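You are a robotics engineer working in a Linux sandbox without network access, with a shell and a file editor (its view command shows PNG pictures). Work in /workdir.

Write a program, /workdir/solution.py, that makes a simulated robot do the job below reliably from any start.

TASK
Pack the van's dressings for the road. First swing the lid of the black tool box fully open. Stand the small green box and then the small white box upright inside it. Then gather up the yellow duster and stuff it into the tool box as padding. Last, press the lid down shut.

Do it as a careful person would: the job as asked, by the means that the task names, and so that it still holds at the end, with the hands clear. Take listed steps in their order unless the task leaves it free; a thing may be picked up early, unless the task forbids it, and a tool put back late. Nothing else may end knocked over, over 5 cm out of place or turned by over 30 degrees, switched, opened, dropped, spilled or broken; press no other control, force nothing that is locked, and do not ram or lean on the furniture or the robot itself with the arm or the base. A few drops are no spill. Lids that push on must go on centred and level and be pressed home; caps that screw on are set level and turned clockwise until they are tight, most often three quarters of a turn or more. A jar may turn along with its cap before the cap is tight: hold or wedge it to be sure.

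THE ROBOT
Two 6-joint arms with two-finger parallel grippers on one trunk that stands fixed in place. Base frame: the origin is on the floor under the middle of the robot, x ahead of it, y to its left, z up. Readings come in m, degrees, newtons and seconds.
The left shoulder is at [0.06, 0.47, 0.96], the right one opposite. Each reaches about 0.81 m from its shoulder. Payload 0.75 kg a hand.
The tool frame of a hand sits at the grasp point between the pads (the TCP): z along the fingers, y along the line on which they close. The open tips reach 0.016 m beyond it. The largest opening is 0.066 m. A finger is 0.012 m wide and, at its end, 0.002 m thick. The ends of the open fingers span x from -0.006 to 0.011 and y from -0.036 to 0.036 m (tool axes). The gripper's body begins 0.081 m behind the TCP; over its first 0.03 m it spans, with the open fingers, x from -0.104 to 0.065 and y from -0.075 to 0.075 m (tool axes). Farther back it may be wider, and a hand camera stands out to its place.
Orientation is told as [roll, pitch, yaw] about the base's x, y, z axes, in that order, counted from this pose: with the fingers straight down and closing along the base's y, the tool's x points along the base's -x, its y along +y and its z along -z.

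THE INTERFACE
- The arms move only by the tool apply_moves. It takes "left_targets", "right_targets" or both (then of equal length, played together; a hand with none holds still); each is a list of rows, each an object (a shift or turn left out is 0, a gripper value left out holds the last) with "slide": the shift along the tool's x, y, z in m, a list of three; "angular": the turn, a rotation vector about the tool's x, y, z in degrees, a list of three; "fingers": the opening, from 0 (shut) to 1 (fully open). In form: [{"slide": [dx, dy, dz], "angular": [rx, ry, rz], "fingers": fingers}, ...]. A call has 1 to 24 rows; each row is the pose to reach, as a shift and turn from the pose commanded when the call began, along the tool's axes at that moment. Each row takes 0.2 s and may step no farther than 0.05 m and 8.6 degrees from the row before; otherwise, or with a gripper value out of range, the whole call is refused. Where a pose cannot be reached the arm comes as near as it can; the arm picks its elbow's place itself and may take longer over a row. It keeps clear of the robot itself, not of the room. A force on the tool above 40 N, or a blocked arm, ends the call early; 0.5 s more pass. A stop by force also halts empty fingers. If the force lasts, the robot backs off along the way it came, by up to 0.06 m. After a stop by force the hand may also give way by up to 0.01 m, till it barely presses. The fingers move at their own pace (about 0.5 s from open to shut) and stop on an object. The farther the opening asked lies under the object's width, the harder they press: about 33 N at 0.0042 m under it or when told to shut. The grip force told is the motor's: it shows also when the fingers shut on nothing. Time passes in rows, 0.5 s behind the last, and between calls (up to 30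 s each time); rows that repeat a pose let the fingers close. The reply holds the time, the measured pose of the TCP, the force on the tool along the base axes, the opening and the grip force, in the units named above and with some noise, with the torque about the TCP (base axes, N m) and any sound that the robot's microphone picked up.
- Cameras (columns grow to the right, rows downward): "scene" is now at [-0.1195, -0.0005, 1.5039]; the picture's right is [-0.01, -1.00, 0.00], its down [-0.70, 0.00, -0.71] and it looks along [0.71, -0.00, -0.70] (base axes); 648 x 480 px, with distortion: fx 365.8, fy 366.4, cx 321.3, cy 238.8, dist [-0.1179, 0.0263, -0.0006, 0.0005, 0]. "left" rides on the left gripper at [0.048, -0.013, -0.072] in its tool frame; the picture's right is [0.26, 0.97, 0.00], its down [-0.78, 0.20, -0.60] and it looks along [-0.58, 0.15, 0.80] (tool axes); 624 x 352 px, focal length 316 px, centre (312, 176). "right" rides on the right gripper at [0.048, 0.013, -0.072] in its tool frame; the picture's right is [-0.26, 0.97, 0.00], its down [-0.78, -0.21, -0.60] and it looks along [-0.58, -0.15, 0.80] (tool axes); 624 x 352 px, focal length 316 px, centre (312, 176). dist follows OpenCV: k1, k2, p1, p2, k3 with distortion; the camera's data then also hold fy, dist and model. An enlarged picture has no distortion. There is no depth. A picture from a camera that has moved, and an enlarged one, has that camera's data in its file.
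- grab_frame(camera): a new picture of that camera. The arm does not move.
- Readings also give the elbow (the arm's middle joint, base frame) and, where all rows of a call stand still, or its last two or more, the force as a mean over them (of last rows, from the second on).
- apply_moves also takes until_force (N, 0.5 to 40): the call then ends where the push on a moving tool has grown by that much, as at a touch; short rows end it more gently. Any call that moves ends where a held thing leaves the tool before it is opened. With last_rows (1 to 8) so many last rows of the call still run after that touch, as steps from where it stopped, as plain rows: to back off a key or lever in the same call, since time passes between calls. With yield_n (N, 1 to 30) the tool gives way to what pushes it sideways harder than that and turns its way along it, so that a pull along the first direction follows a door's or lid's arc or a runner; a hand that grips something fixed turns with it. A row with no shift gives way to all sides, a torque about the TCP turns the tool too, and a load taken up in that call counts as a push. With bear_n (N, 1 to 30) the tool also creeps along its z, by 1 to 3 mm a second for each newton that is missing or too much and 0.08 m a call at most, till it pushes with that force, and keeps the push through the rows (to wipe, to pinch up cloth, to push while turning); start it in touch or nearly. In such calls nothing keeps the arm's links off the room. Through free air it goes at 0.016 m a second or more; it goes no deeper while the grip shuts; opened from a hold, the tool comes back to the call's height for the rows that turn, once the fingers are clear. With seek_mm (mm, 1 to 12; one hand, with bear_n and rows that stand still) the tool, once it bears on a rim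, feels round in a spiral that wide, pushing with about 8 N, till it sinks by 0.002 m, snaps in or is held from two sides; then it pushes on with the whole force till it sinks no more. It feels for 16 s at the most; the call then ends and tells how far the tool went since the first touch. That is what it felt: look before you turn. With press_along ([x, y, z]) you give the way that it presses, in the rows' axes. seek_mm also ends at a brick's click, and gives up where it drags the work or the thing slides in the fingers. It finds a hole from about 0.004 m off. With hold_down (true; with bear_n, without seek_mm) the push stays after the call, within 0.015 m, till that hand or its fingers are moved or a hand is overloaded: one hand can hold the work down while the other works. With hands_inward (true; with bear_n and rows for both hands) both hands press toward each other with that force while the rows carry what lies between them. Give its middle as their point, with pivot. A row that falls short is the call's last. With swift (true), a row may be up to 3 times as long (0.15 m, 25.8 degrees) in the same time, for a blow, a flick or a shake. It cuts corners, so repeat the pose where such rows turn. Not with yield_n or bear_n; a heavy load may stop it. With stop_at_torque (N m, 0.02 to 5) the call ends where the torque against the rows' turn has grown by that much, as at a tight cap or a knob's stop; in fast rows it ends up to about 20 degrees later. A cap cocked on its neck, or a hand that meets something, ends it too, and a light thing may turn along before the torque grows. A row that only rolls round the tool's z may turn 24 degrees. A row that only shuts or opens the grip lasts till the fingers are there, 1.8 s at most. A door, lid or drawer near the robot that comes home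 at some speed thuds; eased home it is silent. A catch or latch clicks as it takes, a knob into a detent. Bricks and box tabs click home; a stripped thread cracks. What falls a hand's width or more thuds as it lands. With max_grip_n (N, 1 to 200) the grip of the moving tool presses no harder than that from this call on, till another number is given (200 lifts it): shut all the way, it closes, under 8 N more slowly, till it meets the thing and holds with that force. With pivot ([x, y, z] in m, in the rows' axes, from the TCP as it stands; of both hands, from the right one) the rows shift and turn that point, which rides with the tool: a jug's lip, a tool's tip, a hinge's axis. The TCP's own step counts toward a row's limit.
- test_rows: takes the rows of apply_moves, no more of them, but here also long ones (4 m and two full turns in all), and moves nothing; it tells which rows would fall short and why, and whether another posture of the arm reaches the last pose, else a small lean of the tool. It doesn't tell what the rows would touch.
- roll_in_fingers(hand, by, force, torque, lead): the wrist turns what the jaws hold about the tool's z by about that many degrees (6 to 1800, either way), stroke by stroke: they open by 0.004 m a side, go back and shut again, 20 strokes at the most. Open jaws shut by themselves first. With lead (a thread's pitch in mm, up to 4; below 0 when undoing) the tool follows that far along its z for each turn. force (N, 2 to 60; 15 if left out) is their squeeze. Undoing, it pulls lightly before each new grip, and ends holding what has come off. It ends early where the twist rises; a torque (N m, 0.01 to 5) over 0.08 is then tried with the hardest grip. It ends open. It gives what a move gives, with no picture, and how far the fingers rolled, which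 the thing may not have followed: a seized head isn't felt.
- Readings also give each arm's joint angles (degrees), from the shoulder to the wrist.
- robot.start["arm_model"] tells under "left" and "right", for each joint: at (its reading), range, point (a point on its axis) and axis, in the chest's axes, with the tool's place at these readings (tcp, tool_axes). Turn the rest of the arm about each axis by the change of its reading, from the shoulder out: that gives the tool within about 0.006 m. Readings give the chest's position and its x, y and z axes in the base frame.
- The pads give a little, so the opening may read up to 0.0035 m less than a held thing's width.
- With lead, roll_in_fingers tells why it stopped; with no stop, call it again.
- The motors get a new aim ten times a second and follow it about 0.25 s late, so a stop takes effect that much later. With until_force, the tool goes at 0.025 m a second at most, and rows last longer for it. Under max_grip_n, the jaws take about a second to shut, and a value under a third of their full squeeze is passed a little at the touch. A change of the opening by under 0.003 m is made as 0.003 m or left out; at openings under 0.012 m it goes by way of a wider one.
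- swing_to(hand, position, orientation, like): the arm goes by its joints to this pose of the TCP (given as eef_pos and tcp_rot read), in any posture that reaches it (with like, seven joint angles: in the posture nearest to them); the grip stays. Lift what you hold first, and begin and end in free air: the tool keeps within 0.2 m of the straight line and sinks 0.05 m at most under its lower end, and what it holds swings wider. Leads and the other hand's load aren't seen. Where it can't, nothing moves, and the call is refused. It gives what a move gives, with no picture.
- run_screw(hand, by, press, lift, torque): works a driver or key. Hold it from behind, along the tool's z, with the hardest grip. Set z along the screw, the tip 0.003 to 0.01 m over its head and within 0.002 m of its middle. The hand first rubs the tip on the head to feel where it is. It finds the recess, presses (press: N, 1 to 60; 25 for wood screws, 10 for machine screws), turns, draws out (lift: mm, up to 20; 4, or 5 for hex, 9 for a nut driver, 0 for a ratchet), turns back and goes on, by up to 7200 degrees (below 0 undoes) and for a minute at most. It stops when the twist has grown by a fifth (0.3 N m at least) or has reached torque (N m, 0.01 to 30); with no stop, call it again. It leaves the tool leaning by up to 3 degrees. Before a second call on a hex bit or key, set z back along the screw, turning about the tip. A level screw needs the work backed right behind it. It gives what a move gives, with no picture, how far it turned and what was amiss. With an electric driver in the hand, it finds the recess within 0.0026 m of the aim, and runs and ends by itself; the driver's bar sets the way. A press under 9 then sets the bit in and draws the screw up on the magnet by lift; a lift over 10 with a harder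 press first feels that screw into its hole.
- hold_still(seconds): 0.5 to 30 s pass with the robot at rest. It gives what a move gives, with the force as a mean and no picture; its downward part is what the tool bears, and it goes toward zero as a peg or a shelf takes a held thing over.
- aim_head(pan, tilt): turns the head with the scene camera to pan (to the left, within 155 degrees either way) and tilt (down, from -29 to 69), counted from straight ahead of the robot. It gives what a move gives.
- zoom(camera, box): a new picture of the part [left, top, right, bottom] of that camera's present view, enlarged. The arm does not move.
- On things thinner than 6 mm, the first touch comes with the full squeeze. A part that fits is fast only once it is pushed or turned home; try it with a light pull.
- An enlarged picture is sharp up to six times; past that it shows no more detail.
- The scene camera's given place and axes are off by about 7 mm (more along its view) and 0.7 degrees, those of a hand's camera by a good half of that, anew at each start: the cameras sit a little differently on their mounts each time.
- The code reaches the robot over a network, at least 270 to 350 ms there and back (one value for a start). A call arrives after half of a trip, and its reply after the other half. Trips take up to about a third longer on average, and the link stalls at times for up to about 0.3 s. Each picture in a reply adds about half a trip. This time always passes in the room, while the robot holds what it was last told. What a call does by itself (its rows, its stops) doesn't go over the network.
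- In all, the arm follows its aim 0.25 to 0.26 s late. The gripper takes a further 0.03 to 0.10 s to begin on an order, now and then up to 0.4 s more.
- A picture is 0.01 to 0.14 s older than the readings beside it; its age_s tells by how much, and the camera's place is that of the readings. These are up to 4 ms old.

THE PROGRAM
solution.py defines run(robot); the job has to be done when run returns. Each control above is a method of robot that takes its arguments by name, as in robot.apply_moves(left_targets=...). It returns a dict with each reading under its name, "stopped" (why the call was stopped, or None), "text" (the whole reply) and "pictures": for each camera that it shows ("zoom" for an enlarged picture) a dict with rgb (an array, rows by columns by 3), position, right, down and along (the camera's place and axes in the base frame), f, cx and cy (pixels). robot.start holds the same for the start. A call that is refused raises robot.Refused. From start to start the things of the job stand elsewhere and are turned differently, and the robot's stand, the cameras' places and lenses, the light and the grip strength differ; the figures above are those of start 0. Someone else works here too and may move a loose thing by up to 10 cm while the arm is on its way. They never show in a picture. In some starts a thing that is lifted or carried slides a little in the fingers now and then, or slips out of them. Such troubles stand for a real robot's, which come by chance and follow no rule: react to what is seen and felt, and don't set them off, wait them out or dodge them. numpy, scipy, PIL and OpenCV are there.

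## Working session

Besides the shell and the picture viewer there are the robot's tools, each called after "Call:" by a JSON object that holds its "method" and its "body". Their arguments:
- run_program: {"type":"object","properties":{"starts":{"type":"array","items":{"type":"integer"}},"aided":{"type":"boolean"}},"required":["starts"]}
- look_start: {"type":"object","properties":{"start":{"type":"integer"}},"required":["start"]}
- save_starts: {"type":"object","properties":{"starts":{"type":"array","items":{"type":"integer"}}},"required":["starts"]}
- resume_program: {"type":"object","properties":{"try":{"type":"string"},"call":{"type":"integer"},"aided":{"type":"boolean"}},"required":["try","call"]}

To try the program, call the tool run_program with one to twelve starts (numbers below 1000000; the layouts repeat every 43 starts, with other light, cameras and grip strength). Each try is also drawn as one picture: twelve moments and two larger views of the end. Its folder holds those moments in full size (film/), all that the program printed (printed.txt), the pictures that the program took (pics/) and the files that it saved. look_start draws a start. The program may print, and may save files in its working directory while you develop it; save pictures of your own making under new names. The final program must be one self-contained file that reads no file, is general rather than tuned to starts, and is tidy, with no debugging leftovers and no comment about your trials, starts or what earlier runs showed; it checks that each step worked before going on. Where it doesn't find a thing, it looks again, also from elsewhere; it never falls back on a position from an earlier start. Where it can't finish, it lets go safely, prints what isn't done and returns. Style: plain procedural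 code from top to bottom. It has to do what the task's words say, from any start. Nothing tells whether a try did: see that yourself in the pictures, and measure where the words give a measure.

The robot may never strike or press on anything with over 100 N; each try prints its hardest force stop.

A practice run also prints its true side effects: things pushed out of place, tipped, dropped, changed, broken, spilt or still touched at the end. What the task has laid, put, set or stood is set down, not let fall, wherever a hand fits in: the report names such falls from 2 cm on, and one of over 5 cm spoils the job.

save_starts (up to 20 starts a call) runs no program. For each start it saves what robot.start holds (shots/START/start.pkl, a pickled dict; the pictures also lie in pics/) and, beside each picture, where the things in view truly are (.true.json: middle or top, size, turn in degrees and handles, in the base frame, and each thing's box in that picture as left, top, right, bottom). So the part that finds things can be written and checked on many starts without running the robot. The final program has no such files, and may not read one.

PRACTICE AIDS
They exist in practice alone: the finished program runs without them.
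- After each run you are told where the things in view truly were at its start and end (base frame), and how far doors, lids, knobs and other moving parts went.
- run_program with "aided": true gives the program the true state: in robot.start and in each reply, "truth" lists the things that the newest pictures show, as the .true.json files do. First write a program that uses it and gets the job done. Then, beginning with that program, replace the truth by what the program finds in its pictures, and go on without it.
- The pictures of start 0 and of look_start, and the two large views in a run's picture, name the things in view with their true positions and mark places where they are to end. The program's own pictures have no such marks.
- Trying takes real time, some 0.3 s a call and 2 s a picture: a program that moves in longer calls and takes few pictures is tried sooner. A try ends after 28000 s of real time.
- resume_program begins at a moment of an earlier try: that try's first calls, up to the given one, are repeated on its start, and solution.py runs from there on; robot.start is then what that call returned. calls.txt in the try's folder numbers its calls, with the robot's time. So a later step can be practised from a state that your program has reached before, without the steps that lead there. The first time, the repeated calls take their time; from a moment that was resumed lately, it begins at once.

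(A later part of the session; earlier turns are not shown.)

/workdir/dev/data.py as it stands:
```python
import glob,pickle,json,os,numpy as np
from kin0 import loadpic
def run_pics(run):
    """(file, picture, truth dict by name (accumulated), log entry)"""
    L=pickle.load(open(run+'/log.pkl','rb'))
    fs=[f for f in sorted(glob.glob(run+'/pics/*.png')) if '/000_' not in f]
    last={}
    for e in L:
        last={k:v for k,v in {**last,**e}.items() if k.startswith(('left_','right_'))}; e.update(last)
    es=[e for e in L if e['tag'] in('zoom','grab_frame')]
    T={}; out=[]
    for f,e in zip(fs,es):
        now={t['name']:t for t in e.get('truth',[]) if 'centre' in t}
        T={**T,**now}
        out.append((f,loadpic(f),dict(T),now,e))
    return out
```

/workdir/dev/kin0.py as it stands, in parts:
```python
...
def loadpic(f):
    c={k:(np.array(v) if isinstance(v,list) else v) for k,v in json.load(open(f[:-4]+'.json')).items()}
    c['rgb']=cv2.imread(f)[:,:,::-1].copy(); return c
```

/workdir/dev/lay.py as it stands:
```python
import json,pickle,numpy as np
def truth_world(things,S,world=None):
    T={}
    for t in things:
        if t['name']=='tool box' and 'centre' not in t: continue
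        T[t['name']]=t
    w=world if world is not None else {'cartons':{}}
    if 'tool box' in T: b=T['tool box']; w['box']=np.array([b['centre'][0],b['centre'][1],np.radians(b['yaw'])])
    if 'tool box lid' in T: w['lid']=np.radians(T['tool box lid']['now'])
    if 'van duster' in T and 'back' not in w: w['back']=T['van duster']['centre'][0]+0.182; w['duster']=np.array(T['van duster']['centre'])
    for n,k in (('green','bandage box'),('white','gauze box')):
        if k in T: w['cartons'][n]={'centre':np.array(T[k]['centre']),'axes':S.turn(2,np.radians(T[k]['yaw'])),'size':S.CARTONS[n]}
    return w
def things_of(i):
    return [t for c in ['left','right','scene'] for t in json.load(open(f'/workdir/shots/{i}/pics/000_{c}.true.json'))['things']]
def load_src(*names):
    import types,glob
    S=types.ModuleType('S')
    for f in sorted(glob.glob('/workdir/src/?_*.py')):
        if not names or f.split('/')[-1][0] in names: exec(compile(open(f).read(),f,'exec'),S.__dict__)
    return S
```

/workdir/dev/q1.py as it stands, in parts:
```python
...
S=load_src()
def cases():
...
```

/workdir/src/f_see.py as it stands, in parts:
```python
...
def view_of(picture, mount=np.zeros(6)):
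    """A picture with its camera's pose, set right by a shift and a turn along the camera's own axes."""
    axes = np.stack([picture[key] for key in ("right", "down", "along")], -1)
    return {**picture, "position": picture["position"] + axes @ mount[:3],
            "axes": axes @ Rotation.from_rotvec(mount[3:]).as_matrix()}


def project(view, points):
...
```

```bash
cd /workdir/dev; python3 q1.py hand 2>&1 | cut -c1-130 | tail -75
```

```text
019_start73 048_right green el78 prior [ -1   2   0]   0 -> [  1   0   0]   1 0.94 0.59 0.9s
019_start73 071_right green el67 prior [ -3  -3   0]   0 -> [ -2  -2   0]   0 0.98 0.64 0.9s
019_start73 076_right white el40 prior [  0   1   0]   0 -> [ -3   0   0]   0 0.77 0.69 0.65 1.3s
019_start73 081_right white el40 prior [  0   1   0]   0 -> [ -3   0   0]   0 0.78 0.70 0.66 1.5s
019_start73 089_right white el40 prior [  0   1   0]   0 -> [  7   1   4]   1 0.79 0.58 0.68 1.3s
019_start73 111_left white el62 prior [  6   1   0]   2 -> [  6   0  -3]  -2 0.87 0.62 0.71 1.2s
020_start51 031_right green el67 prior [  2  -1   0]  -1 -> [  3   1   2]   1 0.89 0.62 0.9s
020_start51 065_right green el23 prior [  0   2   0]   0 -> [  2  -6   7]   0 0.87 0.79 0.9s
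020_start51 091_right green el67 prior [ -1   3   0]   0 -> [  4   2  -1]   1 0.95 0.62 0.8s
020_start51 095_right white el53 prior [ -1   0   0]   0 -> [ -1  -1   3]   1 0.84 0.71 0.65 1.3s
020_start51 123_left white el86 prior [  0   0   0]   0 -> [  3   2   0]  -5 0.98 0.70 0.76 1.3s
020_start51 149_left white el70 prior [ -9  -2   0]   0 -> [ -2   0 -10]  -2 0.94 0.62 0.75 1.1s
020_start73 057_right green el78 prior [ -1   2   0]   0 -> [  1   0   0]   1 0.94 0.59 0.8s
020_start73 084_right green el68 prior [ -5  -3   0]   0 -> [ -4  -2   0]   0 0.98 0.60 0.8s
020_start73 089_right white el40 prior [ -1   1   0]   0 -> [  6   2   4]   1 0.79 0.64 0.67 1.1s
020_start73 114_right white el69 prior [  4  -2   0]   0 -> [  2  -1  -1]   0 0.97 0.73 0.80 1.2s
020_start86 032_right green el66 prior [ -1   0   0]   0 -> [ -2   0  -1]   0 0.93 0.61 0.8s
020_start86 062_right green el65 prior [  4   0   0]   0 -> [  3   1  -2]   0 0.69 0.47 0.8s
020_start86 067_right white el39 prior [  4   0   0]   1 -> [  0  -3   2]   0 0.73 0.59 0.60 1.2s
020_start86 095_right white el65 prior [ -4  -1   0]   0 -> [ -4   0  -2]   0 0.96 0.75 0.78 1.1s
020_start90 029_right green el52 prior [ -1   0   0]   0 -> [ -1   0   3]   1 0.92 0.64 0.8s
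020_start90 056_right green el57 prior [ -5 -11   0]  -1 -> [ -5 -12   1]   2 0.94 0.64 0.8s
020_start90 060_right white el67 prior [  0  -1   0]   0 -> [  0   3   2]   0 0.81 0.51 0.65 1.2s
020_start90 085_right white el66 prior [ 10   1   0]   2 -> [  7  -1   0]   2 0.95 0.62 0.80 1.1s
021_start45 030_right green el46 prior [  4  -2   0]   0 -> [ -4   4   6]   0 0.67 0.65 0.9s
021_start45 054_right green el80 prior [ -2   1   0]   0 -> [  0   2  -1]   0 0.87 0.65 0.8s
021_start45 087_left green el65 prior [  1   2   0]   1 -> [  4   3   3]   0 0.97 0.63 0.8s
021_start45 115_left green el67 prior [  0  -5   0]   0 -> [ -1  -3   1]   0 0.95 0.68 0.8s
021_start45 122_right white el67 prior [  0   0   0]   0 -> [ -4   0  -3]   0 0.90 0.61 0.76 1.1s
021_start45 148_left white el41 prior [  0  -1   0]   0 -> [  0   0   0]   0 0.83 0.68 0.67 1.2s
021_start45 175_left white el67 prior [  0   1   0]   0 -> [  1   1   0]   0 0.95 0.73 0.73 1.1s
021_start48 030_right green el42 prior [  0   0   0]   0 -> [  2  -3   0]   0 0.89 0.71 0.8s
021_start48 045_right green el39 prior [  1   0   0]   0 -> [  1  -4   2]   0 0.86 0.74 0.8s
021_start48 061_right green el32 prior [  0   0   0]   0 -> [  0  -4   1]   1 0.92 0.71 0.8s
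021_start48 088_right green el67 prior [  0  -5   0]  -2 -> [  5   2   3]   0 0.84 0.63 0.7s
021_start48 095_right white el67 prior [  1   1   0]  -1 -> [  2  -1  -3]   1 0.92 0.59 0.76 1.1s
021_start48 122_left white el40 prior [  0   0   0]   0 -> [ -7   0   0]   2 0.83 0.67 0.74 1.2s
021_start48 145_left white el69 prior [ -8  -6   0]   2 -> [ -6  -5  -1]   4 0.97 0.67 0.81 1.1s
021_start54 043_right green el37 prior [ -1   0   0]   0 -> [  0  -1  -1]  -1 0.87 0.69 0.9s
021_start54 071_right green el67 prior [  6   1   0]   0 -> [  5   0   0]  -1 0.85 0.59 0.8s
021_start54 074_right white el39 prior [ -1   0   0]  -1 -> [  2   0   4]   0 0.73 0.50 0.63 1.5s
021_start54 097_left white el68 prior [ -2  -6   0]   0 -> [ -6  -6   0]   2 0.94 0.74 0.71 1.5s
021_start69 030_right green el38 prior [  2   1   0]   1 -> [  1   0   0]   4 0.89 0.69 0.9s
021_start69 060_right green el65 prior [  2  -4   0]   2 -> [  3   0   1]   2 0.97 0.71 0.8s
021_start69 064_right white el64 prior [-10   3  -6]  -4 -> [  2   1  -3]   0 LYING 0.68 0.59 0.78 1.4s
021_start69 091_right white el68 prior [ -1  -3   6] -22 -> [ -3  -2   5] -20 0.80 0.61 0.64 1.2s
021_start77 026_right green el67 prior [  0  -2   0]  -5 -> [  0  -2  -4]  -1 0.94 0.72 1.2s
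021_start77 034_right green el34 prior [  0  -2  -4]  -1 -> [  2   7   4]   0 0.91 0.65 1.2s
021_start77 058_right green el71 prior [ 10   6   0]   0 -> [  7   1  -5]   0 0.91 0.62 1.0s
021_start77 062_right white el67 prior [  0   0   0]   0 -> [  0   3   0]  -1 0.90 0.59 0.70 1.3s
021_start77 088_left white el77 prior [  2   1   0]   0 -> [  8  -1   1]   1 0.96 0.69 0.78 1.3s
021_start77 112_left white el63 prior [ -5   0   0]   0 -> [ -3  -2  -1]   0 0.96 0.80 0.78 1.3s
021_start83 032_right green el53 prior [  2   0   0]   1 -> [  3   0   0]   0 0.95 0.64 1.0s
021_start83 060_left green el78 prior [  2   0   0]   0 -> [  4   0   0]  -2 0.95 0.56 1.0s
021_start83 086_left green el78 prior [  6   1   0]  -5 -> no 0.50 0.24 0.8s
021_start83 089_left green el69 prior [  6   1   0]  -5 -> [  5  -2  -2]  -5 0.93 0.66 0.8s
021_start83 094_right white el65 prior [ -1   1   0]   0 -> [  0   0  -1]   1 0.95 0.63 0.76 1.1s
021_start83 121_right white el26 prior [ -1   0   0]   0 -> [ -2   2   3]   1 0.71 0.61 0.61 1.1s
021_start83 148_right white el68 prior [ -3   3   0]   1 -> [ -3   1  -1]   0 0.95 0.56 0.78 1.1s
021_start85 031_right green el52 prior [  0   0   0]   0 -> [  0   4   0]  -1 0.84 0.64 0.8s
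021_start85 059_left green el78 prior [  0   1   0]   1 -> [  3   1   0]   0 0.96 0.59 1.1s
021_start85 088_left green el64 prior [ -6   0   0]   0 -> [ -2  -1   0]  -2 0.95 0.64 0.8s
021_start85 095_right white el40 prior [  0   0   0]   0 -> [ -4  -4  -5]   0 0.75 0.62 0.64 1.2s
021_start85 119_left white el59 prior [ -9   1   0]   0 -> [ -6  -1  -3]   0 0.94 0.74 0.74 1.4s
021_start92 033_right green el44 prior       -       -> no 0.48 0.42 0.8s
021_start92 036_right green el61 prior       -       -> [ -3   8 -14]  84 0.61 0.56 0.7s
021_start92 039_right green el68 prior [ -3   7 -13]  84 -> [ -3  12  -5]  84 0.68 0.62 0.9s
021_start92 048_right green el67 prior [ -3  12  -5]  84 -> [ -2  12  -6]  82 0.69 0.61 0.9s
021_start92 062_right green el63 prior [-14  -3  -6]  79 -> [-10  -1  -4]  -2 0.68 0.59 0.8s
021_start92 067_right green el 6 prior [-10  -1  -4]  -2 -> [ -3 -12   3]   3 0.86 0.68 0.9s
021_start92 096_left green el78 prior [  1   0   0]   0 -> [  1  -1  -3]   0 0.91 0.53 1.0s
021_start92 120_left green el66 prior [  0   0   0]   0 -> [  4   0  -3]   0 0.72 0.51 0.9s
021_start92 126_right white el66 prior [  1   0   0]   1 -> [  4  -2  -3]  -1 0.81 0.40 0.60 1.2s
021_start92 155_left white el39 prior [  1   1   0]  -1 -> [ -1  -2  -6]  -2 0.78 0.59 0.71 1.2s
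021_start92 178_left white el70 prior [ -7   1   0]   0 -> [ -2   1  -5]   1 0.90 0.56 0.75 1.2s
```

```bash
cd /workdir/dev; python3 q5.py '021_start45/pics/030' '021_start92/pics/0(33|36|39|48|62|67)_[rl]' '021_start69/pics/064' '021_start83/pics/086'
```

```text
(no output)
```

View /tmp/s.jpg

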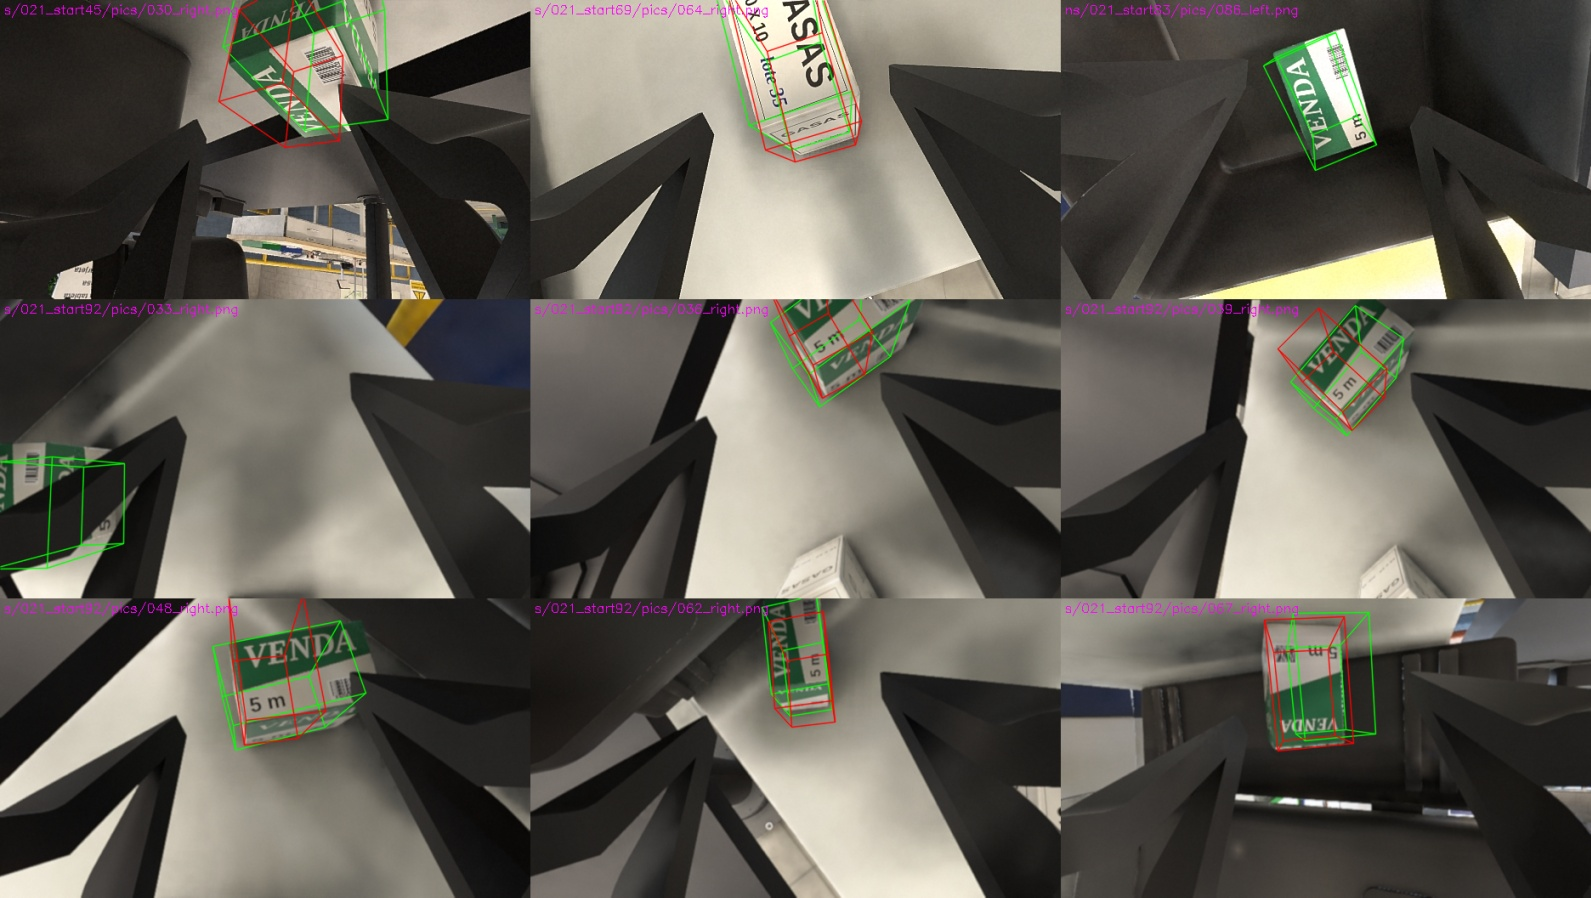

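```bash
cd /workdir/dev; cat > q6.py <<'E'
from q1 import *
import itertools
C=np.array(list(itertools.product((-1,1),repeat=3)))
rows=[]
for c in cases():
    if not c['hand']: continue
    t=truth_world(c['T'].values(),S)['cartons'].get(c['name'])
    if t is None: continue
    v=S.view_of(loadpic(c['f'])); P=t['centre']+(C*t['size']/2)@t['axes'].T; u,w=S.project(v,P)
    rows.append((np.linalg.norm(t['centre']-v['position']),w.min(),w.max(),u.min(),u.max(),'left' in c['f']))
R=np.array(rows)
for nm,m in(('near',R[:,0]<.19),('far',R[:,0]>=.19)):
    for l in (0,1):
        k=m&(R[:,5]==l)
        print(nm,l,k.sum(),*[np.percentile(R[k,i],[5,25,50,75,95]).round(0) for i in(1,2,3,4)])
L=pickle.load(open('../runs/021_start45/log.pkl','rb'))
for i,e in enumerate(L[:36]):
    for t in e.get('truth',[]):
        if t['name']=='bandage box' and 'centre' in t: print(i+1,e['tag'],e.get('t'),t['centre'],t['yaw'],np.round(e.get('right_eef_pos',0),3))
E
python3 q6.py; cat lay.py | head -60
```

```text
near 0 69 [-67. -38.   0.  19.  44.] [149. 175. 188. 198. 211.] [210. 245. 251. 256. 266.] [368. 377. 382. 391. 416.]
near 1 31 [-38.  -9.  18.  35.  55.] [176. 185. 190. 204. 212.] [214. 224. 240. 252. 256.] [357. 369. 375. 378. 385.]
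far 0 24 [-31.  21.  48. 104. 175.] [128. 159. 206. 239. 307.] [ -9. 206. 247. 274. 304.] [147. 319. 353. 367. 445.]
far 1 9 [ 14.  27.  35.  54. 159.] [156. 160. 171. 173. 258.] [184. 244. 251. 260. 359.] [283. 354. 360. 372. 495.]
1 swing_to 0.9 [0.345, -0.209, 0.912] -14.0 [ 0.3   -0.47   1.157]
2 swing_to 2.0 [0.345, -0.209, 0.912] -14.0 [ 0.3   -0.47   1.157]
3 aim_head 3.6 [0.345, -0.209, 0.912] -14.0 [ 0.3   -0.47   1.157]
4 grab_frame None [0.345, -0.209, 0.912] -14.0 0
5 aim_head 6.5 [0.345, -0.209, 0.912] -14.0 [ 0.3   -0.47   1.157]
6 grab_frame None [0.345, -0.209, 0.912] -14.0 0
7 zoom None [0.345, -0.209, 0.912] -14.0 0
8 zoom None [0.345, -0.209, 0.912] -14.0 0
9 zoom None [0.345, -0.209, 0.912] -14.0 0
10 apply_moves 16.9 [0.345, -0.209, 0.912] -14.0 [ 0.3   -0.47   1.157]
11 apply_moves 21.5 [0.345, -0.209, 0.912] -14.0 [ 0.3   -0.47   1.157]
12 apply_moves 25.9 [0.345, -0.209, 0.912] -14.0 [ 0.3   -0.47   1.157]
13 apply_moves 28.3 [0.345, -0.209, 0.912] -14.0 [ 0.3   -0.47   1.157]
14 apply_moves 33.4 [0.345, -0.209, 0.912] -14.0 [ 0.3   -0.47   1.157]
15 zoom None [0.345, -0.209, 0.912] -14.0 0
16 zoom None [0.345, -0.209, 0.912] -14.0 0
17 zoom None [0.345, -0.209, 0.912] -14.0 0
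18 zoom None [0.345, -0.209, 0.912] -14.0 0
19 zoom None [0.345, -0.209, 0.912] -14.0 0
20 apply_moves 54.5 [0.345, -0.209, 0.912] -14.0 [ 0.3   -0.47   1.157]
21 apply_moves 60.1 [0.373, -0.256, 0.912] -15.0 [ 0.392 -0.252  0.973]
22 apply_moves 61.2 [0.373, -0.256, 0.912] -15.0 [ 0.391 -0.252  0.973]
23 grab_frame None [0.373, -0.256, 0.912] -15.0 0
24 apply_moves 64.0 [0.366, -0.244, 0.911] -13.0 [ 0.383 -0.24   0.972]
25 apply_moves 65.2 [0.363, -0.241, 0.911] -13.0 [ 0.38  -0.236  0.971]
26 apply_moves 66.4 [0.362, -0.24, 0.912] -13.0 [ 0.379 -0.236  0.972]
27 swing_to 67.4 [0.362, -0.24, 0.912] -13.0 [ 0.379 -0.236  0.973]
28 apply_moves 69.2 [0.362, -0.237, 0.912] -13.0 [ 0.38  -0.233  0.973]
29 swing_to 70.2 [0.362, -0.237, 0.912] -13.0 [ 0.38  -0.233  0.973]
30 apply_moves 71.9 [0.362, -0.236, 0.912] -13.0 [ 0.38  -0.233  0.973]
31 swing_to 73.0 [0.363, -0.236, 0.912] -13.0 [ 0.38  -0.233  0.974]
32 apply_moves 74.7 [0.363, -0.235, 0.912] -13.0 [ 0.38  -0.232  0.973]
33 swing_to 75.8 [0.363, -0.235, 0.912] -13.0 [ 0.38  -0.232  0.974]
34 apply_moves 77.0 [0.363, -0.235, 0.912] -13.0 [ 0.38  -0.232  0.974]
35 apply_moves 78.4 [0.362, -0.236, 0.912] -13.0 [ 0.379 -0.233  0.972]
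36 apply_moves 84.1 [0.363, -0.234, 0.912] -13.0 [ 0.3   -0.47   1.156]
import json,pickle,numpy as np
def truth_world(things,S,world=None):
    T={}
    for t in things:
        if t['name']=='tool box' and 'centre' not in t: continue
        T[t['name']]=t
    w=world if world is not None else {'cartons':{}}
    if 'tool box' in T: b=T['tool box']; w['box']=np.array([b['centre'][0],b['centre'][1],np.radians(b['yaw'])])
    if 'tool box lid' in T: w['lid']=np.radians(T['tool box lid']['now'])
    if 'van duster' in T and 'back' not in w: w['back']=T['van duster']['centre'][0]+0.182; w['duster']=np.array(T['van duster']['centre'])
    for n,k in (('green','bandage box'),('white','gauze box')):
        if k in T: w['cartons'][n]={'centre':np.array(T[k]['centre']),'axes':S.turn(2,np.radians(T[k]['yaw'])),'size':S.CARTONS[n]}
    return w
def things_of(i):
    return [t for c in ['left','right','scene'] for t in json.load(open(f'/workdir/shots/{i}/pics/000_{c}.true.json'))['things']]
def load_src(*names):
    import types,glob
    S=types.ModuleType('S')
    for f in sorted(glob.glob('/workdir/src/?_*.py')):
        if not names or f.split('/')[-1][0] in names: exec(compile(open(f).read(),f,'exec'),S.__dict__)
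    return S
```

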